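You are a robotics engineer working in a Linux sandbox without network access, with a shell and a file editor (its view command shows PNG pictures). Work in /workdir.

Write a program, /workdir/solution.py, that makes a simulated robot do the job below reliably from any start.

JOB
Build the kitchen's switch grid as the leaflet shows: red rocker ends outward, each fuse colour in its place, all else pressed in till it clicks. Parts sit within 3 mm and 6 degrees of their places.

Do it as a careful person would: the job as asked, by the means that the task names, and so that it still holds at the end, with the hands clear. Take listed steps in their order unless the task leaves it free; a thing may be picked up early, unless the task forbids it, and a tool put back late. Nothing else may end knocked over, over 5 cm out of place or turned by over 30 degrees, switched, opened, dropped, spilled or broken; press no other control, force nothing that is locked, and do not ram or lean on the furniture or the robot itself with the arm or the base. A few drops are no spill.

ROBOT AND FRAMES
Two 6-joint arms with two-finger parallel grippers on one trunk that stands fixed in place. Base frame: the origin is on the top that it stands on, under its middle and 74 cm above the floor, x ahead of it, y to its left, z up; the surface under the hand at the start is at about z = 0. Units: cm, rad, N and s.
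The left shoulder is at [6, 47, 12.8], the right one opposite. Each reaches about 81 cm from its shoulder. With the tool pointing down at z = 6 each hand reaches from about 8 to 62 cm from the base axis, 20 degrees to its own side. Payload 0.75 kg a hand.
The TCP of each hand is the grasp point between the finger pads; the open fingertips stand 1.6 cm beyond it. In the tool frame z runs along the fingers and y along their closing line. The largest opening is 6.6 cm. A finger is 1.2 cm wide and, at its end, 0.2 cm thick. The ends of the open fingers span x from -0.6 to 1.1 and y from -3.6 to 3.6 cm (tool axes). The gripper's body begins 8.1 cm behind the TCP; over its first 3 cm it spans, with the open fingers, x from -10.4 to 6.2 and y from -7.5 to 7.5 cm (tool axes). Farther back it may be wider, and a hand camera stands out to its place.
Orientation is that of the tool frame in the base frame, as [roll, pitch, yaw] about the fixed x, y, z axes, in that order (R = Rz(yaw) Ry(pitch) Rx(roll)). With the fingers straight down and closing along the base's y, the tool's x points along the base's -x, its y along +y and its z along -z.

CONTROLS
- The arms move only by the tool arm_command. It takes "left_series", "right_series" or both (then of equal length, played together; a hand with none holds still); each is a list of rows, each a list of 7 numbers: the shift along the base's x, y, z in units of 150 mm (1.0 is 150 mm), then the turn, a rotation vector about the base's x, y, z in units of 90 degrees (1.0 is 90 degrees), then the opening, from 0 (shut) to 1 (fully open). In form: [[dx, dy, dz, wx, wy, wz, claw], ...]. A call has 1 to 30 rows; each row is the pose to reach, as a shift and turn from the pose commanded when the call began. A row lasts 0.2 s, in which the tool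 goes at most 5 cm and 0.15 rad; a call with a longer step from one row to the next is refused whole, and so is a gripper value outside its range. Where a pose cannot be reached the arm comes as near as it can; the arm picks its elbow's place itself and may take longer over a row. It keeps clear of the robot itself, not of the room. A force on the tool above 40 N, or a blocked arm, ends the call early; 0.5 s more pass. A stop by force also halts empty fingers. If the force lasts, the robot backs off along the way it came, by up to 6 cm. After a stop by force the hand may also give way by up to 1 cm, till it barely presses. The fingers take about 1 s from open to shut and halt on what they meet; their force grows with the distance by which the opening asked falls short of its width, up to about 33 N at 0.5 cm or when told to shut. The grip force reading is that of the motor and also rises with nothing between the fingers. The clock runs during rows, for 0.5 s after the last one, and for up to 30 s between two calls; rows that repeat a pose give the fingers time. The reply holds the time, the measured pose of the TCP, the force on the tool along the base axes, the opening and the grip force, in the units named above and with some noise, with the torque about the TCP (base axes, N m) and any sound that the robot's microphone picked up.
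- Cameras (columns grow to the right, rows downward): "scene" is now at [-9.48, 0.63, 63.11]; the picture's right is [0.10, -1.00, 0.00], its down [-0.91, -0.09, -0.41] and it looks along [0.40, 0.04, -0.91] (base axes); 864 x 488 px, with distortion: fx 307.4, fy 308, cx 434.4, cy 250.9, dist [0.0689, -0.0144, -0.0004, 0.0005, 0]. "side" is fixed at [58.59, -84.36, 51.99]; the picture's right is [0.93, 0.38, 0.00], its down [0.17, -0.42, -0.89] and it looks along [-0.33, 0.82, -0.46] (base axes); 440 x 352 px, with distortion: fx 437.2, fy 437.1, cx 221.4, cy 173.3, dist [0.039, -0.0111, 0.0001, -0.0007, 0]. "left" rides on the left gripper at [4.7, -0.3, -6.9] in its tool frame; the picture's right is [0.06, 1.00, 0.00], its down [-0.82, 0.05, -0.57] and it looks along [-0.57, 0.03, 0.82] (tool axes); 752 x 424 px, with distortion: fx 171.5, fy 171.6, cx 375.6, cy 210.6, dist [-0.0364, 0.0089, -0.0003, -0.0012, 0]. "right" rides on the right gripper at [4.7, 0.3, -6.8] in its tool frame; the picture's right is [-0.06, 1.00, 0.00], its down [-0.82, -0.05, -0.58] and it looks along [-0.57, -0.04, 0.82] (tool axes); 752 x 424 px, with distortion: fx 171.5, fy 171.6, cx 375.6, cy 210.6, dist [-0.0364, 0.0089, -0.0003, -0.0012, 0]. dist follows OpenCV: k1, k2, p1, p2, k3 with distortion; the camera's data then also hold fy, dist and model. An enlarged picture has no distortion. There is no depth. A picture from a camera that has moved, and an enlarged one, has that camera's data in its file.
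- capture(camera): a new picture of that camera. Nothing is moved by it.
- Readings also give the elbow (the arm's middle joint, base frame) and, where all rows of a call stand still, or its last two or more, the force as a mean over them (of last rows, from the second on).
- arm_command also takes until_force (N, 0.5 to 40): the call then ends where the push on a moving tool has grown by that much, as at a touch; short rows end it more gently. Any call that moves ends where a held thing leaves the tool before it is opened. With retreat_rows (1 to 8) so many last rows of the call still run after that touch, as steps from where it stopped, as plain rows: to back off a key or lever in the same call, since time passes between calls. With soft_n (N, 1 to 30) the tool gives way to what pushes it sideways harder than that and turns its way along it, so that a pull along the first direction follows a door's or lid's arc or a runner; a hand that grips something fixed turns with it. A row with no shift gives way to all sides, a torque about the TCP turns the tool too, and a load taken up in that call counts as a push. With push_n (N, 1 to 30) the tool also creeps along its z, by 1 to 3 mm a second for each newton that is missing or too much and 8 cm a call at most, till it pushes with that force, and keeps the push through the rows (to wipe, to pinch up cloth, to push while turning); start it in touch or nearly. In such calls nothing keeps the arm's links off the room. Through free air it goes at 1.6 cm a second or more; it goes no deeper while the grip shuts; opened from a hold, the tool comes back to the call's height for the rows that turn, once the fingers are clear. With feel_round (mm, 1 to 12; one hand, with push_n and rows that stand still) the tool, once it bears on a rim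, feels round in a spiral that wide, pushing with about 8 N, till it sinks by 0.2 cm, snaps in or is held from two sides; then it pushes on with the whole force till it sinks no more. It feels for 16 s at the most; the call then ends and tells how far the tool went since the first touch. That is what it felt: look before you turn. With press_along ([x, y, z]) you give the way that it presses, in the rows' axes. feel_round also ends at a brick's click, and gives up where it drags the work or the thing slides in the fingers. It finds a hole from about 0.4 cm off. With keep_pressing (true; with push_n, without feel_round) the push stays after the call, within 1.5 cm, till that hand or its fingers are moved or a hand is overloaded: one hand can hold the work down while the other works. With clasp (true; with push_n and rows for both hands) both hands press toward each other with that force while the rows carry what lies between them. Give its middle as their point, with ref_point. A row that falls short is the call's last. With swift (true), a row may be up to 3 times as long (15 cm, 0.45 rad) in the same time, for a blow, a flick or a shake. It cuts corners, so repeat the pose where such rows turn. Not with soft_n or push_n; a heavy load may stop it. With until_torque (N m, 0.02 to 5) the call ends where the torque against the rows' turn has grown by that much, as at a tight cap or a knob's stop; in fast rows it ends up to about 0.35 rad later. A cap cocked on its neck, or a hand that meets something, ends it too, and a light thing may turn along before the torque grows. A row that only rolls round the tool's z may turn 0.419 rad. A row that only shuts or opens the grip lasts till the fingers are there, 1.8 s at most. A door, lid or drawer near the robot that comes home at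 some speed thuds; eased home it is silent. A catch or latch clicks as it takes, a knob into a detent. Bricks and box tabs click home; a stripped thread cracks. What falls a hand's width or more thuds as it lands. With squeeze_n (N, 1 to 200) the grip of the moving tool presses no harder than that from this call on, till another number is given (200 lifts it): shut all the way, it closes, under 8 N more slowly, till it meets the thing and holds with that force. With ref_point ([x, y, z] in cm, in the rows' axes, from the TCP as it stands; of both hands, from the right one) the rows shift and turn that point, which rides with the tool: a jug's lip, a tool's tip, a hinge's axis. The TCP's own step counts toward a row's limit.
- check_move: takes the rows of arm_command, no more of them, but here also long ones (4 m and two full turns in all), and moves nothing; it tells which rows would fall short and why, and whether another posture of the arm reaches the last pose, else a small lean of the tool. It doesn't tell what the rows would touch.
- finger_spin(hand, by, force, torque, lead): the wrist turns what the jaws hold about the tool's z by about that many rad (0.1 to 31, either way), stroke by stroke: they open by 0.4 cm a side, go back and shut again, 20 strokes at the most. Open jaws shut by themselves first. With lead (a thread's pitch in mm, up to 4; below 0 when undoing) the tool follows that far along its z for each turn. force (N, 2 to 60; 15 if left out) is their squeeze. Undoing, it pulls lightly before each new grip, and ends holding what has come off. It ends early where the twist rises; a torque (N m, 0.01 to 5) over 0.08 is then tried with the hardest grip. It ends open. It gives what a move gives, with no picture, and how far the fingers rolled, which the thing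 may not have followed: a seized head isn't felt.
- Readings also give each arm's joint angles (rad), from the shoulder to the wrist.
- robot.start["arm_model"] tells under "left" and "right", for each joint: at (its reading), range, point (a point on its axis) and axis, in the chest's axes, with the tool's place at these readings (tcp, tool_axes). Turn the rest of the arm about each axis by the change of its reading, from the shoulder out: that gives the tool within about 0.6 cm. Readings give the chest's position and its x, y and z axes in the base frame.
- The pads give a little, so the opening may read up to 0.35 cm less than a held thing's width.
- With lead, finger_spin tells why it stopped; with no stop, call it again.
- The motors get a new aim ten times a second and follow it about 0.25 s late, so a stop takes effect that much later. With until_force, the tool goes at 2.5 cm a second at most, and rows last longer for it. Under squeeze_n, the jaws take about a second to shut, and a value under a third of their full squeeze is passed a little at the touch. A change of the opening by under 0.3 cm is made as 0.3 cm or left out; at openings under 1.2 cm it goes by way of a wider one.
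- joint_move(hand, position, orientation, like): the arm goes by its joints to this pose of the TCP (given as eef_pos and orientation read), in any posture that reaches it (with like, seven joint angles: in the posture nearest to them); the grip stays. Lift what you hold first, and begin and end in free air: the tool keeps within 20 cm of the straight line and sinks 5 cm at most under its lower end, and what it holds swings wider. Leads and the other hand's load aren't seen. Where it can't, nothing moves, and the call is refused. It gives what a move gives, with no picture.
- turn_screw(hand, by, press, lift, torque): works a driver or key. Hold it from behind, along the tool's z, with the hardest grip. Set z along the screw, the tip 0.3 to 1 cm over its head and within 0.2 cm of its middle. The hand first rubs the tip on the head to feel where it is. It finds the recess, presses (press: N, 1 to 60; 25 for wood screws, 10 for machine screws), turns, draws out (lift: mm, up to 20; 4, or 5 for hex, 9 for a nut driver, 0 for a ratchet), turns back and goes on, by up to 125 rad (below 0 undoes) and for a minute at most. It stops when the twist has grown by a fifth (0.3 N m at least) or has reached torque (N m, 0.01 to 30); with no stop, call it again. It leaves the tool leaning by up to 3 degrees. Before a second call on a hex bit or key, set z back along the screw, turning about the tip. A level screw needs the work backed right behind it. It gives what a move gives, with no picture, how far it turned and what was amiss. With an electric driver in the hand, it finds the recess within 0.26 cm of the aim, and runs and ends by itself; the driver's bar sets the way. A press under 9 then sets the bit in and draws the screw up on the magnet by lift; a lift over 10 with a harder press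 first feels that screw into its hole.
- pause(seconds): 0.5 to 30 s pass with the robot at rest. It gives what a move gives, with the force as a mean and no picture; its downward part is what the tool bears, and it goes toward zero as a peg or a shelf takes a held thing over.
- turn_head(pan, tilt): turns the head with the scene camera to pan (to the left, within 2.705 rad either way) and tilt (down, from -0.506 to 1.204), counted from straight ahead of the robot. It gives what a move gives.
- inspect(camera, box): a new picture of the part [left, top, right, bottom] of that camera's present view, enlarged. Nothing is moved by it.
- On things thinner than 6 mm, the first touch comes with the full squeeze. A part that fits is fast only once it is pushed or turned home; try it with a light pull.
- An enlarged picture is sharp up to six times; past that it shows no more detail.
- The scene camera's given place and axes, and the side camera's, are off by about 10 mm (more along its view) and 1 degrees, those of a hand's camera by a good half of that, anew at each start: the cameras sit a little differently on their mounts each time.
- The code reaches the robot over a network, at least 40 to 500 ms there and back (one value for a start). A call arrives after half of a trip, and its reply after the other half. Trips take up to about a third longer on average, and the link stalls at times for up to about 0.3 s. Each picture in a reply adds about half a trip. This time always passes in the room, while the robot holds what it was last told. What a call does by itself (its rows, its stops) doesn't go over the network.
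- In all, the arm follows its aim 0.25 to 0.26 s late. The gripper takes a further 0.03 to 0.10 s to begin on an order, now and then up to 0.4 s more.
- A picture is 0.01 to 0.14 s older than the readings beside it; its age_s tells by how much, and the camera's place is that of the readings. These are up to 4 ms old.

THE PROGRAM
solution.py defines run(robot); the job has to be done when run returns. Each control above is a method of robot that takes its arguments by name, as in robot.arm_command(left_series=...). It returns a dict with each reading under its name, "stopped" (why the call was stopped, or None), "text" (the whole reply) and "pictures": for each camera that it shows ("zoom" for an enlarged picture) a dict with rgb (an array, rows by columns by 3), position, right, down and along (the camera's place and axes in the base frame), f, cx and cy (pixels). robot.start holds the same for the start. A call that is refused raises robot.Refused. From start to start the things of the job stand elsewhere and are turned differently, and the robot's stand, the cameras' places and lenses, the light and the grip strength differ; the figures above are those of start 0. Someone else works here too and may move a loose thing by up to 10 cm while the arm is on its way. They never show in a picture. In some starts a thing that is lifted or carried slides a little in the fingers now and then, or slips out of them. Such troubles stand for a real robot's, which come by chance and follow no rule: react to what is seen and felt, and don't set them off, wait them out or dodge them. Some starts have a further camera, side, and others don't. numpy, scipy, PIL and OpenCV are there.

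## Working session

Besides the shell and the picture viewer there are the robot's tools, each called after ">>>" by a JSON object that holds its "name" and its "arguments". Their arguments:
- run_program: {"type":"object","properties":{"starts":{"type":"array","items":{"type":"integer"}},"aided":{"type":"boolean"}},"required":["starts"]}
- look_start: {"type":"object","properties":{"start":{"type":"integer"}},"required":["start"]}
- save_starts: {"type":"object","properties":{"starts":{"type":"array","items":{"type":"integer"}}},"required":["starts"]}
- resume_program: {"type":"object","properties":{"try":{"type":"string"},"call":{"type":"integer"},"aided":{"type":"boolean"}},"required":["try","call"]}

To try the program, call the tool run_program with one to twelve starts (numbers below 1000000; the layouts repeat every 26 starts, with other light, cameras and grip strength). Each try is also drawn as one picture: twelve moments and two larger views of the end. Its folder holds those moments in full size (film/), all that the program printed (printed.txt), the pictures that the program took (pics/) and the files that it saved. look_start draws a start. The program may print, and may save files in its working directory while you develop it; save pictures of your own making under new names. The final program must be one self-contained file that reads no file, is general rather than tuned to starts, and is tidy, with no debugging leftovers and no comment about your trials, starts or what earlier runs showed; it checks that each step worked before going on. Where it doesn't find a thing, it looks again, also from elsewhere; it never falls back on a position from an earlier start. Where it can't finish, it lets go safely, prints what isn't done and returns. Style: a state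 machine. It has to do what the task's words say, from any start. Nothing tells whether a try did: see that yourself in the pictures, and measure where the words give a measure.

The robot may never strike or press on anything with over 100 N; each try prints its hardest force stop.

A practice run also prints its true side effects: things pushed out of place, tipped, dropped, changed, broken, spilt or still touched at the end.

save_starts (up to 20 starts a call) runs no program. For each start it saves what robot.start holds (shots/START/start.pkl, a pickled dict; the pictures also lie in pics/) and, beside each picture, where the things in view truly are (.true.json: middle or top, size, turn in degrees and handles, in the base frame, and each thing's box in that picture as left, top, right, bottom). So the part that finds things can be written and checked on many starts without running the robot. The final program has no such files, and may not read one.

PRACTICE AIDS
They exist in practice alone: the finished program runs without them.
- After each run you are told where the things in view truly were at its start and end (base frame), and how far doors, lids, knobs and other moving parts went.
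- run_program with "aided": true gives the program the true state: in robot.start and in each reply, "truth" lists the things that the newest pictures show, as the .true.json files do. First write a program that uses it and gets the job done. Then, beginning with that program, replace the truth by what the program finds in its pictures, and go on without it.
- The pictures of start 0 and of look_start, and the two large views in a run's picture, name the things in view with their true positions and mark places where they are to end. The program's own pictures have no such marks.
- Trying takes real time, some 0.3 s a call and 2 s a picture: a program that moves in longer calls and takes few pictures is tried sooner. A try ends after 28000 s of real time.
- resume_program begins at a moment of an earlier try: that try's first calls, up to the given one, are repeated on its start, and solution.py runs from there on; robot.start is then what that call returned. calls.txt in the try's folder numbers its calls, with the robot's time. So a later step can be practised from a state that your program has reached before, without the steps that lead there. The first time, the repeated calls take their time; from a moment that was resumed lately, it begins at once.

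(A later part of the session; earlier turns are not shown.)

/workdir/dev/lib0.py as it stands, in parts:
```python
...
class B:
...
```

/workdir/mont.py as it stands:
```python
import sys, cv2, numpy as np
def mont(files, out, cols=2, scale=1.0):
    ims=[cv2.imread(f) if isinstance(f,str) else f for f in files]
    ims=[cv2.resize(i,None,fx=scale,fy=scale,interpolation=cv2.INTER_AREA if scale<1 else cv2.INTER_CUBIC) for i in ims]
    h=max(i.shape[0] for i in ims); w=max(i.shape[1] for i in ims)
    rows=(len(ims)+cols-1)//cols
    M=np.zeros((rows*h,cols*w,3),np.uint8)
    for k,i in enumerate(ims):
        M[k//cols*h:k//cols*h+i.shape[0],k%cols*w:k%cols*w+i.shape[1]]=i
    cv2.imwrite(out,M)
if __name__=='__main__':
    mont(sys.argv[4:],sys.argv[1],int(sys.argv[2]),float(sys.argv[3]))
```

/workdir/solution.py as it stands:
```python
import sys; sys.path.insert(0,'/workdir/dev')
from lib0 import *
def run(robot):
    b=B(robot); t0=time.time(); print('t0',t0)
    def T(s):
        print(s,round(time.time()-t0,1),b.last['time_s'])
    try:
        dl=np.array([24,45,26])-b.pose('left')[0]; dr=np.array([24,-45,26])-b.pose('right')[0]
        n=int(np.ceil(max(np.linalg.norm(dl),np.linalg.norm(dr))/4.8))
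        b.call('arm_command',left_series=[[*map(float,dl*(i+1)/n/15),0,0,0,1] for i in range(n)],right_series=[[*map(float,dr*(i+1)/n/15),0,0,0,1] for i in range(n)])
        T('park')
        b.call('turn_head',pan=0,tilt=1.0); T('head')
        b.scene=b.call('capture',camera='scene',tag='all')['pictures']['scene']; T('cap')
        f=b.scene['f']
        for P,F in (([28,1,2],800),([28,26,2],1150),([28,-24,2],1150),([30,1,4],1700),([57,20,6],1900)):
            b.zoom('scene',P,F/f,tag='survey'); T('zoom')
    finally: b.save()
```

View /workdir/v/a.png

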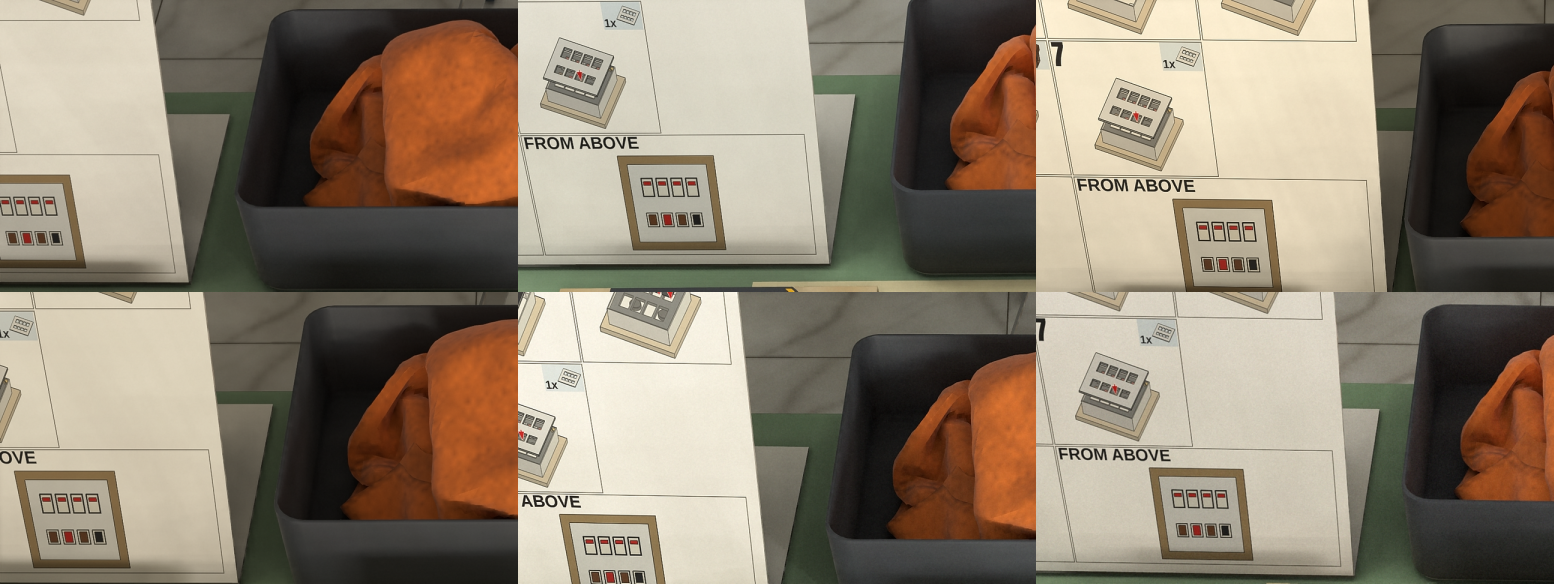

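View /workdir/v/b.png

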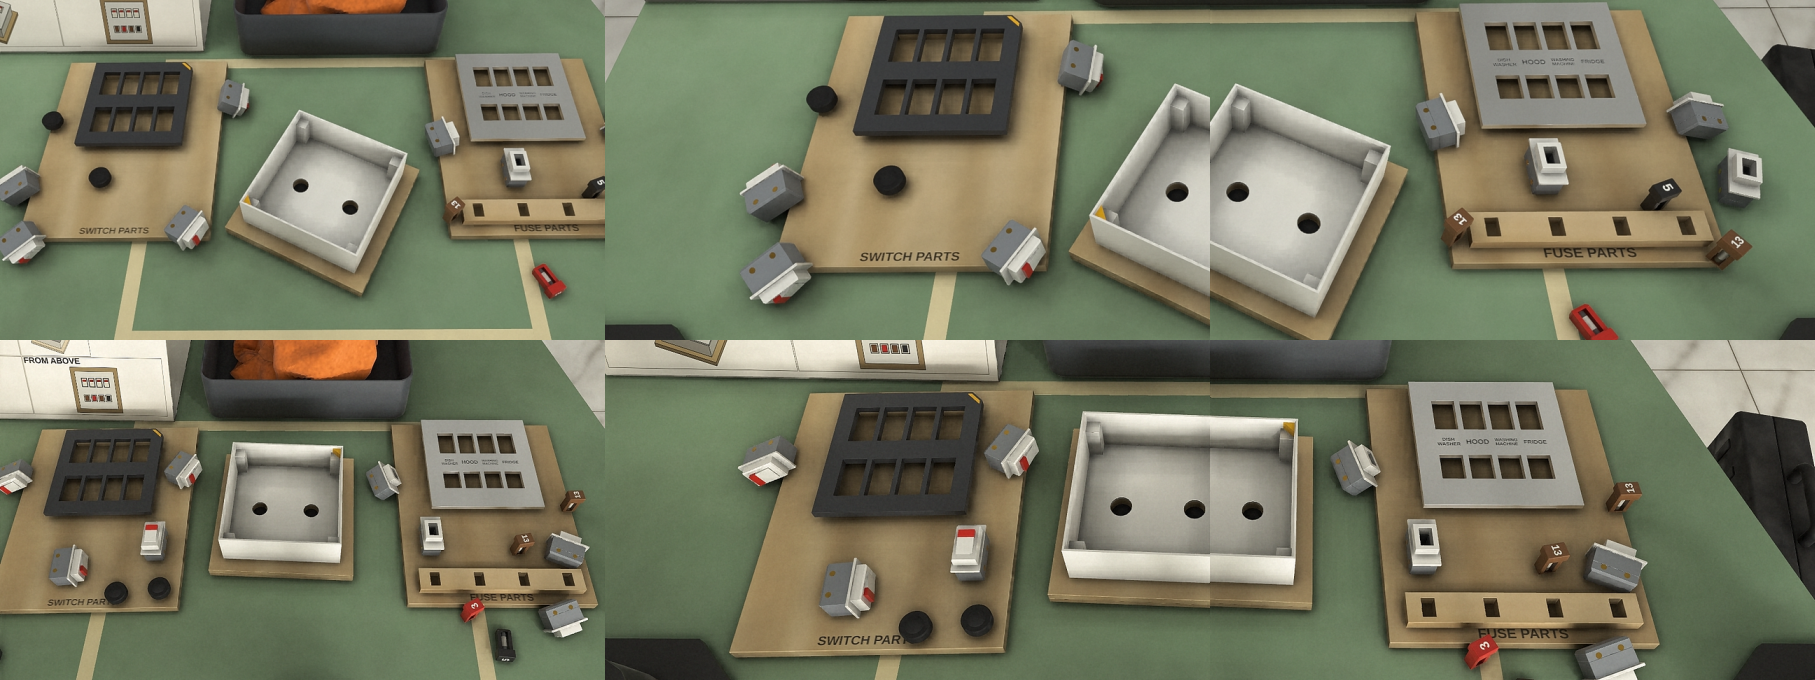

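```bash
cd /workdir; cat > dev/kin0.py <<'E'
import numpy as np
from scipy.spatial.transform import Rotation as Rot
IDX=[0,1,3,4,5,6]
class Kin:
    def __init__(s,m,chest):
        s.at=np.array(m['at'])[IDX]; s.pt=np.array(m['point'])[IDX]+chest; s.ax=np.array(m['axis'])[IDX]; s.ax/=np.linalg.norm(s.ax,axis=1)[:,None]
        s.tcp=np.array(m['tcp'])+chest; s.R=Rot.from_matrix(np.array(m['tool_axes']).T).as_matrix(); s.rng=np.array(m['range'])[IDX]
    def fk(s,q):
        R=np.eye(3); t=np.zeros(3); A=[];P=[]
        for i in range(6):
            A.append(R@s.ax[i]); P.append(R@s.pt[i]+t)
            Q=Rot.from_rotvec(s.ax[i]*(q[i]-s.at[i])).as_matrix()
            t=t+R@(s.pt[i]-Q@s.pt[i]); R=R@Q
        p=R@s.tcp+t; A=np.array(A);P=np.array(P)
        return p,R@s.R,np.vstack([np.cross(A,p-P).T,A.T])
    def ik(s,p,R,q):
        q=np.array(q,float)
        for _ in range(30):
            a,b,J=s.fk(q); e=np.r_[p-a,Rot.from_matrix(R@b.T).as_rotvec()]
            d=np.linalg.solve(J,e); q+=d*min(1,0.3/np.abs(d).max().clip(1e-9))
            if np.abs(d).max()<1e-7:break
        return q
E
cat > dev/an1.py <<'E'
import pickle,sys; sys.path.insert(0,'dev')
from kin0 import *
np.set_printoptions(precision=1,suppress=True,linewidth=200)
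D=pickle.load(open('runs/005_start0/log.pkl','rb')); st=D['start']
for h in ('left','right'):
    K=Kin(st['arm_model'][h],np.array(st['chest position']))
    pc=np.array(st[h+'_eef_pos']); pc[2]=22; Rc=np.diag([-1.,1,-1])
    qprev=np.array(st[h+'_joint angles'])[IDX]
    for i,l in enumerate(D['log']):
        if l['name']!='arm_command' or h+'_series' not in l['args']: continue
        row=np.array(l['args'][h+'_series'][-1]); pc=pc+row[:3]*15; Rc=Rot.from_rotvec(row[3:6]*np.pi/2).as_matrix()@Rc
        r=l['reply']; q=np.array(r[h+'_joint angles'])[IDX]
        p,R,J=K.fk(q); qc=K.ik(pc,Rc,q)
        tau=J.T@np.r_[np.array(r[h+'_ft_force'])/100,r[h+'_moment']]
        qe=K.ik(np.array(r[h+'_eef_pos']),Rot.from_euler('xyz',r[h+'_orientation']).as_matrix(),q)
        if h=='left' and i<70 or h=='right' and i>100: print(h[0],i,'dq',(q-qprev)*1000,'e',(qc-q)*1000,'tau',tau*10,'q-qe',(q-qe)*1000)
        qprev=q
E
python3 dev/an1.py | sed 's/  */ /g'
```

```text
l 1 dq [ 0. 0. -2. -2. 0. 0.] e [ -0.3 -21.2 29. 0.7 -31.7 7.1] tau [ 2.3 1.9 6.3 1.2 5.1 -0.2] q-qe [ 0.3 -1.1 2. 0.1 -2. -0.2]
l 4 dq [0. 0. 0. 5. 0. 0.] e [ -0.3 -21.2 29. -4.3 -31.7 7.1] tau [-3.6 -7.3 -5.5 -1.8 -0.6 0.2] q-qe [ 0.4 0.2 -0.8 0.9 0.2 1. ]
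l 7 dq [ 0. 0. 0. -5. 4. 0.] e [ -0.3 -21.2 29. 0.7 -35.7 7.1] tau [-0.1 6.4 16. 0.6 12.2 -0.1] q-qe [ 0.3 1.4 -1.8 0.5 1.2 -0.1]
l 10 dq [ 0. 0. 0. 0. -9. 0.] e [ -0.3 -21.2 29. 0.7 -26.7 7.1] tau [ 1.8 -12.1 -14.5 0.9 -7. -0.3] q-qe [ 0.4 0.1 -0.2 0.4 0.5 -0.1]
l 13 dq [0. 0. 0. 2. 5. 0.] e [ -0.3 -21.2 29. -1.3 -31.7 7.1] tau [ 3.6 7.8 12.6 1.6 7.9 0.1] q-qe [-0. 2. -2.7 0.3 2.1 0.1]
l 14 dq [ 236. 29. 65. -5. -125. 242.] e [ 2.9 -4.9 17.9 -2.6 -27.6 11.4] tau [-0.2 -3.7 1.3 0.1 3.6 -0.5] q-qe [ 1.1 1. -3.1 -1.3 2.2 0.5]
l 15 dq [ 0. 14. 0. 1. 1. 2.] e [ 5.2 -4.1 6.1 -1.1 -24.6 12.4] tau [-3.9 11. 21.9 -1.8 14.6 -0.6] q-qe [-0.1 -0.8 -0.3 1.2 -0.8 -0.7]
l 18 dq [ 2. 11. -21. 21. 13. -798.] e [ -2.5 -8.4 5.5 -1. -24.6 4.9] tau [-2.6 1.6 6.7 -1.4 6.2 1.1] q-qe [ 1. 0.5 0.8 -0.1 -0.5 -0.6]
l 19 dq [ 0. 0. 0. -16. -2. 0.] e [ -2.2 -18.5 18.1 -3.7 -34.7 2.8] tau [-0.6 3.3 7.8 -0.2 6.2 0.4] q-qe [ 0.8 0.9 0.6 0.3 0.4 -1.1]
l 22 dq [ -9. 0. 0. 20. -5. -813.] e [ -2.8 -20.4 17.1 -1.4 -25.5 5.7] tau [-1.3 -1.3 -3.8 -0.4 -2.7 0.2] q-qe [ 0.6 0.8 0.4 1.5 0.3 -1. ]
l 23 dq [ 0. 0. 5. -20. -2. 2.] e [ 6.3 -30.1 23.6 -3.4 -27.5 14.3] tau [-2.6 1.2 -3.9 -0.6 -4.8 -0.5] q-qe [-1.1 0.6 0.8 0.3 0.6 -0.1]
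l 26 dq [ 19. 29. -84. -24. 99. 2412.] e [ 0.7 -11.6 17.1 2.6 -31.1 15.5] tau [-1. 10. 24.1 -0.1 19.3 -0.5] q-qe [-0.1 -1.3 0.1 0.4 -1.3 0.8]
l 27 dq [ -3. -15. 74. 21. -103. 7.] e [ -7.2 -37.8 34.7 3.8 -32.7 6.5] tau [ 0.2 -7. -24.3 -0.5 -19.7 -0.4] q-qe [-0.4 0.6 -1.7 0.7 -0.3 0.8]
l 30 dq [ 70. -98. 263. 24. -164. -717.] e [ -0.4 -26.3 22.2 4.9 -28.8 -3.2] tau [ -6.6 -1. -20.9 -2. -17. 0.9] q-qe [ 1.6 0.5 -1.1 -1.3 -0.3 0.6]
l 31 dq [ 15. 0. 4. -15. -12. -6.] e [ 3. -24.9 25.2 -4.7 -34.2 5.3] tau [ -2.9 -6.5 -21.8 -0.2 -14.8 0.4] q-qe [ 0.4 0.7 0.2 1. -1.3 -1.6]
l 34 dq [ -152. -124. 204. 24. -61. -1356.] e [ -2.6 -22.6 19.2 0.2 -26. 2.2] tau [ -1. 0.1 -18.8 -0.2 -14.6 0.9] q-qe [ 0.4 -0.3 -1.1 -1.5 0.2 0.8]
l 35 dq [ 4. -14. 21. -31. -25. 7.] e [ 3.6 -24. 19.2 -3.9 -26.4 15.9] tau [ 0. -2.7 -19.1 0.2 -13. -0.6] q-qe [ 1.2 0.7 -0.4 0.5 -1.9 0.8]
l 38 dq [ 2. 522. -1156. -37. 650. 1264.] e [ -3.2 -10.4 0. 0.4 -6. 237.9] tau [ 0.8 2.1 4.2 0.7 5.7 -0.8] q-qe [ 1. 5.2 -10.8 -0.6 5.4 -0.7]
l 39 dq [ 0. 7. -14. 0. 5. 31.] e [-18.5 -14.1 0. 30.6 -16.9 433.2] tau [-1.3 -2.6 1.6 -0.4 5.5 -0.6] q-qe [ 1.2 -17.4 35.3 -0.4 -18.8 0.4]
l 42 dq [-554. -766. 1435. 51. -677. -632.] e [ 7.9 62.7 -152.1 24.8 72.8 432.5] tau [ 1.1 -1.2 -16.1 0.6 -10.2 0.8] q-qe [-1. 0.6 0.2 0.3 -1. -0.8]
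l 43 dq [ 0. -4. 12. -13. -12. -12.] e [ 8.1 61.6 -153.1 22.9 72.4 435.3] tau [ 0.4 -0.4 -18. 0.9 -11.8 0.7] q-qe [-0.7 0.3 2.1 0. -0.5 -0.8]
l 45 dq [ -15. -2. -1. 21. 24. -1215.] e [ 22.9 84.3 -181.5 0.2 88.4 454.6] tau [ 0.5 5.6 17.7 -0. 9. 0.3] q-qe [ 0.5 -1. 0.4 -0.9 -0.3 -0.5]
l 46 dq [ 10. 0. 0. -22. -30. 9.] e [ 28.7 84.9 -182.8 -3.5 95.2 462.3] tau [-2.3 3.3 4.5 -0.9 1.8 -0.2] q-qe [-0.1 -0.8 0.8 -0.5 0.2 -0.2]
l 48 dq [ 16. 20. -30. -23. 53. 2023.] e [ 16.8 69.6 -159.4 21.3 57.1 447.8] tau [-3.6 2.2 9.3 -2.7 5.4 -1. ] q-qe [ 0.6 -0.6 1.7 -0.8 0.6 0.9]
l 49 dq [ 0. -4. 16. 18. -42. -3.] e [ 8.4 52.1 -140. 23.9 49.6 441.7] tau [ 0.1 -1. -15.6 -0.4 -10.3 0.3] q-qe [ 0.7 -0.6 0.5 1.8 -0.4 0.8]
l 51 dq [ 370. -148. 378. 22. -239. -425.] e [ -6.3 58.1 -133.6 24.3 53.6 411.4] tau [ 0.8 1.5 -13.7 0.8 -9.1 0.4] q-qe [-0.3 1.1 -0.2 1.9 0.9 -2. ]
l 52 dq [ 26. 2. 0. -17. -7. 13.] e [ -12.2 70.2 -138.8 25.3 55.2 411.4] tau [ 3.1 0.7 3.9 1.8 2.8 -0.3] q-qe [ 2.1 1.1 -1.5 0.2 1.8 2.2]
l 55 dq [ -54. -44. 68. 10. -2. -1051.] e [ -9.9 67.4 -140. 12. 72.3 420.6] tau [ 3.1 1.3 -14.2 2.3 -10.5 0.4] q-qe [ 1.5 0.3 1.1 -1. 0.3 0.5]
l 56 dq [ -9. -21. 18. -9. -14. -4.] e [ -4.4 69.9 -141.5 8.6 75.3 425.2] tau [ 1.6 -1.4 -15.2 1.9 -8.6 0.8] q-qe [-0.3 -0.1 -1.4 -1.2 0.7 -1.1]
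l 59 dq [ -59. 33. -37. 14. 17. -1265.] e [ 15.8 79.6 -159. -18.3 75.8 454.8] tau [ 1.5 5.7 18.2 1.1 8.2 0.6] q-qe [-0.8 -1.4 1.9 0.8 -1.8 -0.4]
l 60 dq [ 5. 7. -10. -15. -5. 11.] e [ 20.8 78.6 -157.8 -20. 71.7 460.7] tau [ 0.9 4.6 19.3 0.5 10.6 -0.5] q-qe [ 0.5 -1. 1.8 -0.3 -0.7 0.8]
l 63 dq [ 115. 136. -163. 1. 72. 3111.] e [ -5. 57.1 -142.3 17.5 45.2 426.1] tau [-1.3 4. 18.5 -1.9 9.9 -0.6] q-qe [-0.4 0.3 1. -1.2 -0.9 -0.8]
l 64 dq [ 7. -14. 21. -1. -56. 16.] e [ -6.7 39.6 -122.9 15.5 44. 418.6] tau [ -3.1 1.1 -16.6 -1.6 -11.2 0.1] q-qe [-0.6 0.1 0.2 1.2 -0.3 -1.1]
l 67 dq [ 154. -178. 196. 12. -19. -640.] e [ -29. 52. -120.8 26.6 50.2 376.6] tau [ -1.8 -1.1 -17.9 0.4 -11.3 0.9] q-qe [ 1.9 -1.6 1.8 -0.6 -1.5 2.4]
l 68 dq [ 7. -1. 12. -11. -11. -11.] e [ -28.2 53.6 -124.9 24.4 53. 384.5] tau [ -1.5 -2.4 -15.6 0.3 -8.1 0.8] q-qe [ 1.8 0.5 0.1 -1.6 -0.1 1.2]
r 101 dq [ 658. -117. -5. -24. 148. 1869.] e [ 8. 5.8 0.2 -4.5 -23.6 19.7] tau [-2.9 4.3 16.2 -2.1 7.9 -0.8] q-qe [ 1.6 -1.5 1.3 -1.2 -0.2 1. ]
r 102 dq [ 0. 0. 5. 19. -42. 0.] e [ 2.7 -5.8 17.6 -0.2 -24.1 7.9] tau [ 1.7 -5.2 -13.9 0.5 -5.9 -0.4] q-qe [ 1.6 -1.1 0. 0.5 -1.1 0.2]
r 103 dq [0. 0. 0. 0. 0. 0.] e [ 0.5 -3.9 15.2 -0.1 -23.6 5.6] tau [ 1.7 -3.4 -7.3 1.1 -2.8 0.5] q-qe [ 1.6 -0.7 -0.8 0.5 -0.7 0.2]
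r 104 dq [ 0. 0. 0. 0. 0. -2.] e [ -1.8 -1.9 12.8 -0.1 -23.2 5.4] tau [-0.2 -1.8 -2.8 0.3 -0.7 0.5] q-qe [ 1.3 -0.5 -1. 0.5 -0.6 -0. ]
r 105 dq [ 0. 0. 0. 0. 0. -2.] e [ -4. 0.1 10.4 -0.1 -22.8 5.2] tau [3. 0.7 3.5 1.9 2.4 0.6] q-qe [ 1.6 -0.6 -0.9 0.3 -0.5 0.3]
r 106 dq [-2. 0. 0. 0. 0. -1.] e [ -4.2 2.1 8. -0. -22.3 3.9] tau [ 3.3 -1.1 4.4 1.8 3.4 0.1] q-qe [ 0. -0.6 -1. 0.3 -0.5 0.9]
r 107 dq [0. 0. 0. 0. 0. 0.] e [ -6.4 4. 5.5 0. -21.9 1.7] tau [-2.7 -2.3 4.5 -1.3 4.3 0.2] q-qe [ 0.2 -0.8 -0.7 0.3 -0.5 1.1]
r 108 dq [-4. 0. 0. 0. 0. -6.] e [ -4.6 6. 3.1 0.1 -21.5 5.5] tau [ 4.3 4.7 16.7 2.2 8.3 0.5] q-qe [-0.2 -1.6 1.4 0.3 -1.7 -1.3]
r 109 dq [0. 2. 0. 0. 0. 0.] e [ -2.4 2. 5.5 0. -21.9 7.7] tau [ 1. -0.4 13.2 0.4 9. 0.4] q-qe [-0.2 0. 2.2 0.3 -2.2 -1.3]
r 110 dq [0. 0. 0. 0. 0. 0.] e [ -0.2 0.1 8. -0. -22.3 9.9] tau [ 1.6 2.2 4.3 0.1 1.3 -0. ] q-qe [-0.8 0.2 2. 1.9 -0.9 -2.4]
r 111 dq [0. 0. 0. 0. 0. 0.] e [ 2. -1.9 10.4 -0.1 -22.8 12.2] tau [-4.5 -0.8 -0.1 -3.4 -0.3 -0.7] q-qe [-0.8 0.2 2. 1.9 -0.9 -2.4]
r 112 dq [0. 0. 0. 0. 0. 2.] e [ 4.2 -3.9 12.8 -0.1 -23.2 12.4] tau [-0.6 -2.2 -6.7 -1.3 -3.9 -0.7] q-qe [-1. 0.3 1.5 1.9 -0.5 -0.6]
r 113 dq [0. 0. 0. 0. 0. 2.] e [ 6.5 -5.9 15.2 -0.1 -23.6 12.6] tau [ -3.7 -2.9 -11.4 -2.9 -5.9 -0.6] q-qe [-0.2 -0.1 1.9 0.3 -1.8 1.5]
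r 114 dq [ 2. -2. 2. 0. 0. 2.] e [ 6.7 -5.8 15.6 -0.2 -24.1 12.9] tau [ -1.5 1. -10.5 -1.7 -7.2 -0.6] q-qe [ 0.3 -1.7 1.7 1.1 -1. -0.3]
r 115 dq [0. 0. 0. 0. 0. 1.] e [ 8.5 -3.4 12.6 -0.2 -23.5 13.7] tau [-0.3 1.5 -1.3 -0.7 -1.7 -0.5] q-qe [-1. -1.6 0.9 1.1 -0.2 -0.6]
r 116 dq [2. 0. 0. 0. 0. 2.] e [ 8.3 -0.9 9.6 -0.2 -23. 13.5] tau [-1.7 0.2 2.4 -1.8 1.7 -0.8] q-qe [ 0.4 -1.4 1. 1.1 -0.5 -1.2]
r 117 dq [2. 0. 0. 0. 0. 2.] e [ 8. 1.5 6.6 -0.3 -22.4 13.2] tau [-3.9 4.6 9.4 -3.1 3.4 -0.6] q-qe [-0.9 -0.8 0.6 1.1 -0.8 -2.5]
r 118 dq [3. 0. 0. 0. 2. 3.] e [ 6.8 4. 3.6 -0.3 -23.8 12. ] tau [-2.5 2.1 6.8 -2.3 2.7 -1.1] q-qe [-0.3 -1. 1.2 1.1 0.8 -1.9]
r 119 dq [0. 0. 0. 0. 0. 0.] e [ 8.5 6.5 0.5 -0.3 -23.2 13.8] tau [-1.2 0. 10.5 -1.4 7.2 -0.7] q-qe [-0.9 -1.2 1.8 1.1 0.4 -2.4]
r 120 dq [ 4. 2. -2. 0. 0. 4.] e [ 6.3 6.9 -0.5 -0.4 -22.7 11.5] tau [-2.8 2.3 14.3 -2.3 8.4 -0.8] q-qe [ 0.9 -1.7 1.1 0.1 -0.5 0.7]
r 121 dq [0. 0. 0. 0. 0. 0.] e [ 4.5 4.5 2.5 -0.3 -23.2 9.8] tau [-1.8 2.1 5. -1.3 2.6 -0.3] q-qe [ 0.6 -2.2 1.7 0.1 -0.6 0.3]
r 122 dq [ 0. 0. 0. 0. -2. 0.] e [ 2.8 2. 5.6 -0.3 -21.8 8. ] tau [-0.7 3.1 1.8 -0.9 0.6 -0.2] q-qe [ 0.4 -2.4 2. 0.1 -2.6 1.1]
r 123 dq [0. 0. 0. 0. 0. 0.] e [ 1. -0.5 8.6 -0.3 -22.4 6.2] tau [-0.6 -0.2 -4.5 -0.2 -2. -0. ] q-qe [-0.1 -1.2 0.5 1.1 -0.3 0.3]
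r 124 dq [0. 0. 0. 0. 0. 0.] e [ -0.7 -2.9 11.6 -0.2 -23. 4.5] tau [ 1.2 0.5 -4.1 0.8 -3.4 0.2] q-qe [-0.1 -1.2 0.5 1.1 -0.3 0.3]
r 125 dq [0. 0. 0. 0. 0. 0.] e [ -2.5 -5.4 14.6 -0.2 -23.5 2.7] tau [ 2.1 0.3 -9.5 1.1 -6.7 0.4] q-qe [ 0.7 -1.6 0.7 -0.5 -1.3 1.6]
r 126 dq [ 0. 0. 2. 0. 0. -2.] e [ -4.3 -7.8 15.6 -0.2 -24.1 2.9] tau [ 1.3 -1.6 -14.3 0.8 -8.4 0.2] q-qe [ 0.8 -0.8 0.4 -0.5 0.3 -0.3]
r 127 dq [0. 0. 1. 0. 0. 0.] e [ -4.3 -8.8 12.3 -0.2 -20.8 2.9] tau [ 1.3 1.6 -14.3 0.9 -10.5 0.4] q-qe [ 0.9 -0.1 0.5 -0.5 0.4 -0.2]
r 128 dq [0. 0. 0. 0. 4. 0.] e [ -4.3 -9.8 10. -0.2 -21.5 2.8] tau [-0.9 2.6 -6.8 -0.4 -6.5 0.2] q-qe [-0. -0.1 1.9 1.2 -0.7 -1.6]
r 129 dq [0. 0. 0. 0. 3. 0.] e [ -4.3 -10.7 7.7 -0.2 -21.2 2.8] tau [ 1.7 2.8 -2.9 1.3 -4.3 0.4] q-qe [ 0.7 0.5 1.4 0.2 0.1 -0.6]
r 130 dq [ 0. 0. 0. 0. 4. -2.] e [ -4.3 -11.7 5.3 -0.2 -22. 4.8] tau [ 1.9 6.5 2.5 1.4 -2.7 0.5] q-qe [ 1.8 -0.1 1.8 -0.4 -1.3 -1.3]
r 131 dq [-2. -2. -1. 0. 0. 0.] e [ -2.3 -10.6 4. -0.2 -18.7 4.8] tau [ 2.3 4.7 2. 1.6 -1.8 0.2] q-qe [ 0. -2.1 1.5 -0.4 -2. -1.1]
r 132 dq [0. 0. 0. 0. 5. 0.] e [ -2.3 -11.5 1.6 -0.1 -20.4 4.8] tau [ 1.2 6.6 5.7 1. -0.5 0.6] q-qe [ 0.1 -0.7 0.8 -0.8 -0.5 1.1]
r 133 dq [0. 0. 0. 0. 0. 0.] e [ -2.3 -10.6 4. -0.2 -23.7 4.8] tau [ 2.9 6.4 3.4 1.5 -0.6 0.3] q-qe [ 0.2 -0.9 2.1 -0.8 -1.6 -0.8]
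r 134 dq [ 0. 0. 0. 0. -2. 0.] e [ -2.3 -9.7 6.3 -0.2 -25. 4.8] tau [-2. 3.5 -5.3 -1. -4.9 0.4] q-qe [ 0.1 0.1 1.2 -0.4 -1. -1. ]
r 135 dq [ 0. 0. 0. 0. -5. 0.] e [ -2.3 -8.7 8.7 -0.2 -23.2 4.8] tau [ 2.5 -1.8 -6.2 1.1 -2.5 -0.1] q-qe [-0.1 -0.2 1.3 -0.4 0.7 -1.2]
r 136 dq [ 0. 0. 0. 0. -4. 0.] e [ -2.3 -7.8 11. -0.2 -22.5 4.8] tau [ 2.9 -1. -9.9 2. -5.5 0.4] q-qe [-0.5 -0.3 1.4 0.8 0.1 -2. ]
r 137 dq [ 0. -1. 0. 0. -3. 0.] e [ -2.3 -5.8 13.3 -0.2 -22.8 4.9] tau [ 0.3 -0.3 -7. 0.3 -4.1 0.3] q-qe [-0. -0.4 0.7 0.5 0.5 -1.4]
r 138 dq [0. 0. 0. 0. 0. 0.] e [ -2.3 -4.8 15.6 -0.2 -26.1 4.9] tau [ 3.3 -1.1 -6.7 1.8 -3.3 0.2] q-qe [ 0.7 -1.5 2. -0.5 -1.7 -0.4]
```

```bash
mkdir -p /workdir/src; cd /workdir
cat > src/a_geometry.py <<'E'
import itertools

import cv2
import numpy as np
from scipy.spatial.transform import Rotation

# ---------------------------------------------------------------- poses (4 x 4, cm)

EX, EY, EZ = np.eye(3)


def unit(v):
    return v / np.maximum(np.linalg.norm(v, axis=-1, keepdims=True), 1e-12)


def rot(vector):
    return cv2.Rodrigues(np.asarray(vector, float))[0]


def rotvec(R):
    return Rotation.from_matrix(R).as_rotvec()


def pose(position=(0, 0, 0), R=None):
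    T = np.eye(4)
    T[:3, 3] = position
    if R is not None:
        T[:3, :3] = R
    return T


def turn(axis, angle):
    return pose(R=rot(axis * angle))


def inv(T):
    return pose(-T[:3, :3].T @ T[:3, 3], T[:3, :3].T)


def apply(T, points):
    return np.asarray(points) @ T[:3, :3].T + T[:3, 3]


def shifted(T, shift):
    return pose(T[:3, 3] + shift, T[:3, :3])


def nudged(T, step):
    """T shifted by step[:3] and turned about its own origin by step[3:]."""
    return pose(T[:3, 3] + step[:3], rot(step[3:]) @ T[:3, :3])


def offset(A, B):
    """The step that nudges B to A."""
    return np.r_[A[:3, 3] - B[:3, 3], rotvec(A[:3, :3] @ B[:3, :3].T)]


def gap(A, B):
    """Distance and angle between two poses."""
    step = offset(A, B)
    return np.linalg.norm(step[:3]), np.linalg.norm(step[3:])


def heading(T):
    return np.arctan2(T[1, 0] - T[0, 1], T[0, 0] + T[1, 1])


def lean(T):
    return np.arccos(np.clip(T[2, 2], -1, 1))


def level(x, y, z, yaw=0.0):
    return pose((x, y, z), rot(EZ * yaw))


# ---------------------------------------------------------------- shapes

class Solid:
    """A convex body between two counter-clockwise rings of corners."""

    def __init__(self, low, high, colour):
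        n = len(low)
        self.colour = colour
        self.corners = np.vstack([low, high]).astype(float)
        self.faces = [[i, (i + 1) % n, n + (i + 1) % n, n + i] for i in range(n)]
        self.faces += [list(range(n))[::-1], list(range(n, 2 * n))]
        rings = [self.corners[face] for face in self.faces]
        self.normals = unit(np.array([np.cross(r, np.roll(r, -1, 0)).sum(0) for r in rings]))
        self.offsets = (self.corners @ self.normals.T).max(0)
        self.edges = []
        for i in range(n):
            j = (i + 1) % n
            self.edges += [(i, j, i, n), (n + i, n + j, i, n + 1), (j, n + j, i, j)]

    def moved(self, T):
        low, high = np.split(apply(T, self.corners), 2)
        return Solid(low, high, self.colour)


def prism(outline, z0, z1, colour, top=None):
    low, high = np.array(outline, float), np.array(outline if top is None else top, float)
    return Solid(np.c_[low, np.full(len(low), z0)], np.c_[high, np.full(len(high), z1)], colour)


def rectangle(x0, x1, y0, y1):
    return [(x0, y0), (x1, y0), (x1, y1), (x0, y1)]


def centred(width, length, x=0.0, y=0.0):
    return rectangle(x - width / 2, x + width / 2, y - length / 2, y + length / 2)


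def circle(diameter, x=0.0, y=0.0, n=20):
    angles = np.arange(n) * 2 * np.pi / n
    return np.c_[x + diameter / 2 * np.cos(angles), y + diameter / 2 * np.sin(angles)]


def pierced(width, y0, y1, holes, z0, z1, colour):
    """Bars that make up a slab with rows of equal windows: holes is [(xs, y, width, length)]."""
    outlines, start = [], y0
    for xs, y, wide, long in holes:
        outlines.append(rectangle(-width / 2, width / 2, start, y - long / 2))
        sides = [-width / 2] + [x + s * wide / 2 for x in xs for s in (-1, 1)] + [width / 2]
        outlines += [rectangle(a, b, y - long / 2, y + long / 2) for a, b in zip(sides[::2], sides[1::2])]
        start = y + long / 2
    outlines.append(rectangle(-width / 2, width / 2, start, y1))
    return [prism(outline, z0, z1, colour) for outline in outlines]


class Shape:
    """A union of convex solids, with sample points along its edges."""

    def __init__(self, solids, spacing=0.25):
        self.solids, self.spacing = solids, spacing
        self.corners = np.vstack([s.corners for s in solids])
        self.normals = np.vstack([s.normals for s in solids])
        self.offsets = np.concatenate([s.offsets for s in solids])
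        self.first_face = np.cumsum([0] + [len(s.faces) for s in solids])[:-1]
        self.colours = np.array([s.colour for s in solids])
        self.radius = np.linalg.norm(self.corners, axis=1).max()
        self._edges = None

    def depths(self, points):
        """For each point and solid: about the distance to it, negative inside."""
        return np.maximum.reduceat(points @ self.normals.T - self.offsets, self.first_face, axis=1)

    def hides(self, points, eye):
        """Which points can't be seen from the eye."""
        start = points @ self.normals.T - self.offsets
        end = self.normals @ eye - self.offsets
        crossing = start / np.where(np.abs(start - end) < 1e-9, 1e-9, start - end)
        enter = np.where(start > 0, np.where(end > 0, 2.0, crossing), 0.0)
        leave = np.where((start <= 0) & (end > 0), crossing, 1.0)
        enter = np.maximum.reduceat(enter, self.first_face, axis=1)
        return (enter < np.minimum.reduceat(leave, self.first_face, axis=1)).any(1)

    @property
    def edges(self):
        """Points, directions, both face normals and colours; seams within one colour are left out."""
        if self._edges is None:
            parts = []
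            for solid in self.solids:
                for a, b, f, g in solid.edges:
                    line = solid.corners[b] - solid.corners[a]
                    count = max(1, int(round(np.linalg.norm(line) / self.spacing)))
                    points = solid.corners[a] + np.outer((np.arange(count) + 0.5) / count, line)
                    rest = np.r_[unit(line), solid.normals[f], solid.normals[g], solid.colour]
                    parts.append(np.c_[points, np.tile(rest, (count, 1))])
            table = np.vstack(parts)
            points, along, n1, n2 = (table[:, k:k + 3] for k in (0, 3, 6, 9))
            colour = table[:, 12].astype(int)
            same = colour[:, None] == self.colours
            keep = ~(self.depths(points + 0.01 * unit(n1 + n2)) < 0).any(1)
            for a, b in ((n1, n2), (n2, n1)):
                beyond = 0.02 * unit(a - b * (a * b).sum(1, keepdims=True)) - 0.004 * b
                keep &= ~((self.depths(points + beyond) < 0) & same).any(1)
            self._edges = [column[keep] for column in (points, along, n1, n2, colour)]
        return self._edges
E
cat > dev/fitlib.py <<'E'
import sys; sys.path[:0]=['/workdir/src','/workdir/dev']
from a_geometry import *
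import json,pickle
class V:
    def __init__(s,p):
        s.rgb=p['rgb']; s.f=p['f']; s.c=np.array([p['cx'],p['cy']]); s.T=pose(p['position'],Rotation.from_matrix(np.array([p['right'],p['down'],p['along']]).T).as_matrix())
        s.img=cv2.GaussianBlur(s.rgb.astype(np.float32),(0,0),0.8)
    def proj(s,P): return s.f*P[:,:2]/P[:,2:]+s.c
def load(path):
    p=json.load(open(path+'.json')); p['rgb']=cv2.imread(path+'.png')[:,:,::-1].copy(); return V(p)
def search(v,uv,nrm,rng,minc=3):
    k=np.arange(-rng-1,rng+2,1.0); tan=np.c_[-nrm[:,1],nrm[:,0]]
    prof=0
    for t in (-1.5,0,1.5):
        m=(uv[:,None]+k[None,:,None]*nrm[:,None]+t*tan[:,None]).astype(np.float32)
        prof=prof+cv2.remap(v.img,m[...,0],m[...,1],cv2.INTER_LINEAR,borderMode=cv2.BORDER_REPLICATE)/3
    g=np.linalg.norm(prof[:,2:]-prof[:,:-2],axis=2)/2
    pk=(g[:,1:-1]>=g[:,:-2])&(g[:,1:-1]>g[:,2:])&(g[:,1:-1]>minc)
    kk=k[2:-2]
    sc=np.where(pk,np.sqrt(g[:,1:-1])*np.exp(-0.5*(kk/(0.6*rng))**2),0)
    i=sc.argmax(1); r=np.arange(len(uv)); a,b,c=g[r,i],g[r,i+1],g[r,i+2]
    return kk[i]+0.5*(a-c)/np.minimum(a-2*b+c,-1e-6), sc[r,i]>0, b
def visible(v,S,T,mask=None):
    P,A,n1,n2,col=S.edges; eye=inv(T)[:3,3]
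    d=unit(eye-P); f1=(d*n1).sum(1); f2=(d*n2).sum(1)
    ok=((f1>0)|(f2>0))&(((n1*n2).sum(1)<0.9)|(f1*f2<0))
    ok&=~S.hides(P+0.012*unit(n1+n2),eye)
    Pc=apply(T,P); uv=v.proj(Pc); H,W=v.rgb.shape[:2]
    ok&=(Pc[:,2]>1)&(uv[:,0]>3)&(uv[:,0]<W-4)&(uv[:,1]>3)&(uv[:,1]<H-4)
    if mask is not None: ok&=~mask[uv[:,1].clip(0,H-1).astype(int),uv[:,0].clip(0,W-1).astype(int)]
    return np.flatnonzero(ok)
def match(v,S,T,rng,mask=None):
    i=visible(v,S,T,mask); P,A=S.edges[0][i],S.edges[1][i]
    uv=v.proj(apply(T,P)); t=unit(v.proj(apply(T,P+0.01*A))-uv); n=np.c_[-t[:,1],t[:,0]]
    d,ok,g=search(v,uv,n,rng)
    return P[ok],(uv+d[:,None]*n)[ok],n[ok],g[ok],i[ok]
def fit(v,S,T,rngs=(20,12,8,5,3,3),mask=None):
    for rng in rngs:
        P,m,n,g,_=match(v,S,T,rng,mask)
        for it in range(4):
            Pc=apply(T,P); r=((m-v.proj(Pc))*n).sum(1)
            G=np.c_[n*v.f/Pc[:,2:],-(n*Pc[:,:2]).sum(1)*v.f/Pc[:,2]**2]
            J=np.c_[G,np.cross(Pc-T[:3,3],G)]
            s=max(0.5,rng/(2+it)); w=np.minimum(g/12,1)/(1+(r/s)**2)**2
            T=nudged(T,np.linalg.solve(J.T@(J*w[:,None])+np.diag([1,1,1,10,10,10]),J.T@(w*r)))
    return T,(np.abs(r)<1).sum()/max(1,len(visible(v,S,T,mask))),np.median(np.abs(r))
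def draw(v,items,scale=1,crop=None):
    im=cv2.resize(v.rgb[:,:,::-1],None,fx=scale,fy=scale,interpolation=cv2.INTER_CUBIC)
    U=[]
    for S,T in items:
        uv=(v.proj(apply(T,S.edges[0][visible(v,S,T)]))+0.5)*scale-0.5; U.append(uv)
        for u in uv: cv2.circle(im,tuple((u*16).astype(int).tolist()),12,(255,0,255),-1,cv2.LINE_AA,4)
    if crop:
        U=np.vstack(U); c=((U.min(0)+U.max(0))/2); im=cv2.getRectSubPix(im,crop,tuple(c.tolist()))
    return im
def bundle(build,par,views,free,rngs=(5,3,3,2),prior=0.3):
    """views: list of [V,T,mask]"""
    par=dict(par); p0=dict(par)
    for rng in rngs:
        S=build(par); M=[match(v,S,T,rng,mk) for v,T,mk in views]
        # derivative of the edge points by shape parameter
        D=[]
        def raw(Sh):
            return np.vstack([[s.corners[a],s.corners[b]] for s in Sh.solids for a,b,_,_ in s.edges]).reshape(-1,2,3)
        E=raw(S); P=S.edges[0]
        L=E[:,1]-E[:,0]; t=(((P[:,None]-E[None,:,0])*L).sum(2)/(L*L).sum(1).clip(1e-9)).clip(0,1)
        dist=np.linalg.norm(E[None,:,0]+t[...,None]*L-P[:,None],axis=2); e=dist.argmin(1); t=t[np.arange(len(P)),e][:,None]
        for k in free:
            q=dict(par); q[k]+=1e-3; dE=(raw(build(q))-E)/1e-3
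            D.append(dE[e,0]*(1-t)+dE[e,1]*t)
        D=np.array(D); x=np.zeros(len(free)); nf=len(free)
        for it in range(4):
            Hs=np.eye(nf+6*len(views))*1e-3; b=np.zeros(len(Hs)); R=[]
            for j,((v,T,mk),(P,m,n,g,i)) in enumerate(zip(views,M)):
                Pc=apply(T,P+np.tensordot(x,D[:,i],1)); r=((m-v.proj(Pc))*n).sum(1)
                G=np.c_[n*v.f/Pc[:,2:],-(n*Pc[:,:2]).sum(1)*v.f/Pc[:,2]**2]
                J=np.c_[((D[:,i]@T[:3,:3].T)*G).sum(2).T,G,np.cross(Pc-T[:3,3],G)]
                w=np.minimum(g/12,1)/(1+(r/max(0.6,rng/(1.5+it)))**2)**2
                ix=np.r_[:nf,nf+6*j:nf+6*j+6]; Hs[np.ix_(ix,ix)]+=J.T@(J*w[:,None]); b[ix]+=J.T@(w*r); R.append(r)
            Hs[:nf,:nf]+=np.eye(nf)/prior**2; b[:nf]+=(np.array([p0[k]-par[k] for k in free])-x)/prior**2
            d=np.linalg.solve(Hs,b); x+=d[:nf]
            for j,vw in enumerate(views): vw[1]=nudged(vw[1],d[nf+6*j:nf+6*j+6])
        for k,dx in zip(free,x): par[k]+=dx
    sd=np.sqrt(np.diag(np.linalg.inv(Hs)))[:nf]
    print(' '.join(f'{k}={par[k]:.3f}({s:.3f})' for k,s in zip(free,sd)),'| med',[round(float(np.median(np.abs(r))),2) for r in R])
    return par
def pnp(v,obj,px):
    K=np.array([[v.f,0,v.c[0]],[0,v.f,v.c[1]],[0,0,1]])
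    ok,r,t=cv2.solvePnP(np.array(obj,float),np.array(px,float),K,None,flags=cv2.SOLVEPNP_SQPNP)
    return pose(t.ravel(),rot(r.ravel()))
def fingermask(v):
    g=v.rgb.astype(int); m=((g.max(2)<135)&(g.max(2)-g.min(2)<9)).astype(np.uint8)
    m=cv2.morphologyEx(m,cv2.MORPH_OPEN,np.ones((7,7)))
    n,l=cv2.connectedComponents(m); keep=np.unique(np.r_[l[-1],l[:,0],l[:,-1]]); m=np.isin(l,keep[keep>0])
    return cv2.dilate(m.astype(np.uint8),np.ones((9,9)))>0
E
cat > dev/m1.py <<'E'
from fitlib import *
from mont import mont
def housing(p):
    W,t,top=p['W'],p['t'],6.7; I=W/2-t
    s=[prism(centred(18,18),0,p['base'],1)]
    s+=pierced(W,-W/2,W/2,[([0],0,2*I,2*I)],p['base'],p['top'],2)
    s+=[prism(centred(2*I,2*I),p['base'],p['floor'],2)]
    for a in (-1,1):
        for b in (-1,1):
            c=I-p['post']/2; s.append(prism(centred(p['post'],p['post'],a*c,b*c),p['floor'],p['pz'],2))
        s.append(prism(circle(p['hd'],a*p['hx'],p['hy']),p['floor']-0.01,p['floor']+0.001,3))
    return Shape(s,0.3)
par=dict(W=14.6,t=0.3,base=1.2,top=6.7,floor=1.5,post=1.2,pz=5.9,hd=2.0,hx=3.2,hy=0)
if __name__=='__main__':
    v=load('/workdir/runs/003_start0/pics/011_zoom')
    S=housing(par); w=7.3
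    T=pnp(v,[(w,w,6.7),(w,-w,6.7),(-w,-w,6.7),(-w,w,6.7),(9,-9,1.2),(-9,9,1.2)],[(379,423),(262,153),(549,59),(694,311),(226,194),(726,380)])
    print(v.T@T)
    views=[[v,T,None]]
    for s,(x,y,yaw) in {1:(27.8,8.1,-1),2:(26,-1,63),3:(32.9,-1.5,179),4:(31.3,3.3,-87),5:(28.8,4.1,-92),6:(35.5,-1.8,108)}.items():
        v=load(f'/workdir/runs/006_start{s}/pics/007_zoom'); T=inv(v.T)@level(x,y,0,np.radians(yaw))
        best=max((fit(v,S,nudged(T,np.r_[a,b,0,0,0,0]),(16,12,8,5,3)) for a in np.arange(-2,2.1,1) for b in np.arange(-2,2.1,1)),key=lambda r:r[1])
        print(s,best[1:],offset(v.T@best[0],v.T@T).round(3)); views.append([v,best[0],None])
    par=bundle(housing,par,views,['W','t','floor','post','pz','hd','hx','hy'],(12,8,6,4,3,3))
    mont([draw(v,[(housing(par),T)],1,(560,480)) for v,T,_ in views[:3]],'/workdir/v/a.png',3)
E
cp mont.py dev/; cd dev; time python3 m1.py
```

```text
[[-3.79404282e-01 -9.25133407e-01  1.34376128e-02  2.51602875e+01]
 [ 9.25040199e-01 -3.79580968e-01 -1.47959268e-02 -2.43030965e+00]
 [ 1.87888683e-02  6.81669404e-03  9.99800236e-01 -5.99001971e-01]
 [ 0.00000000e+00  0.00000000e+00  0.00000000e+00  1.00000000e+00]]
1 (np.float64(0.5), np.float64(0.621487543879163)) [-1.428 -0.919 -1.313 -0.013 -0.005 -0.002]
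2 (np.float64(0.5046554934823091), np.float64(0.47758611929829003)) [-1.613 -0.838  0.692 -0.006  0.002  0.003]
3 (np.float64(0.6087516087516087), np.float64(0.34927775823784085)) [-0.95  -0.784  0.749 -0.     0.007  0.004]
4 (np.float64(0.49428208386277), np.float64(0.3120268478163652)) [ 0.158  0.094 -0.089  0.005 -0.051  0.003]
5 (np.float64(0.5666156202143952), np.float64(0.15783140392819206)) [ 1.097e+00 -6.860e-01 -2.295e+00 -1.000e-03  1.000e-02 -1.000e-02]
6 (np.float64(0.5120405576679341), np.float64(0.8053151821374187)) [-1.23   0.245 -1.48   0.002 -0.014 -0.016]
W=14.493(0.005) t=0.000(0.002) floor=1.890(0.011) post=1.543(0.005) pz=5.386(0.013) hd=2.009(0.009) hx=3.396(0.007) hy=0.030(0.006) | med [0.55, 0.35, 0.58, 0.19, 0.26, 0.18, 0.66]
real	0m3.990s
user	0m4.751s
sys	0m0.104s
```

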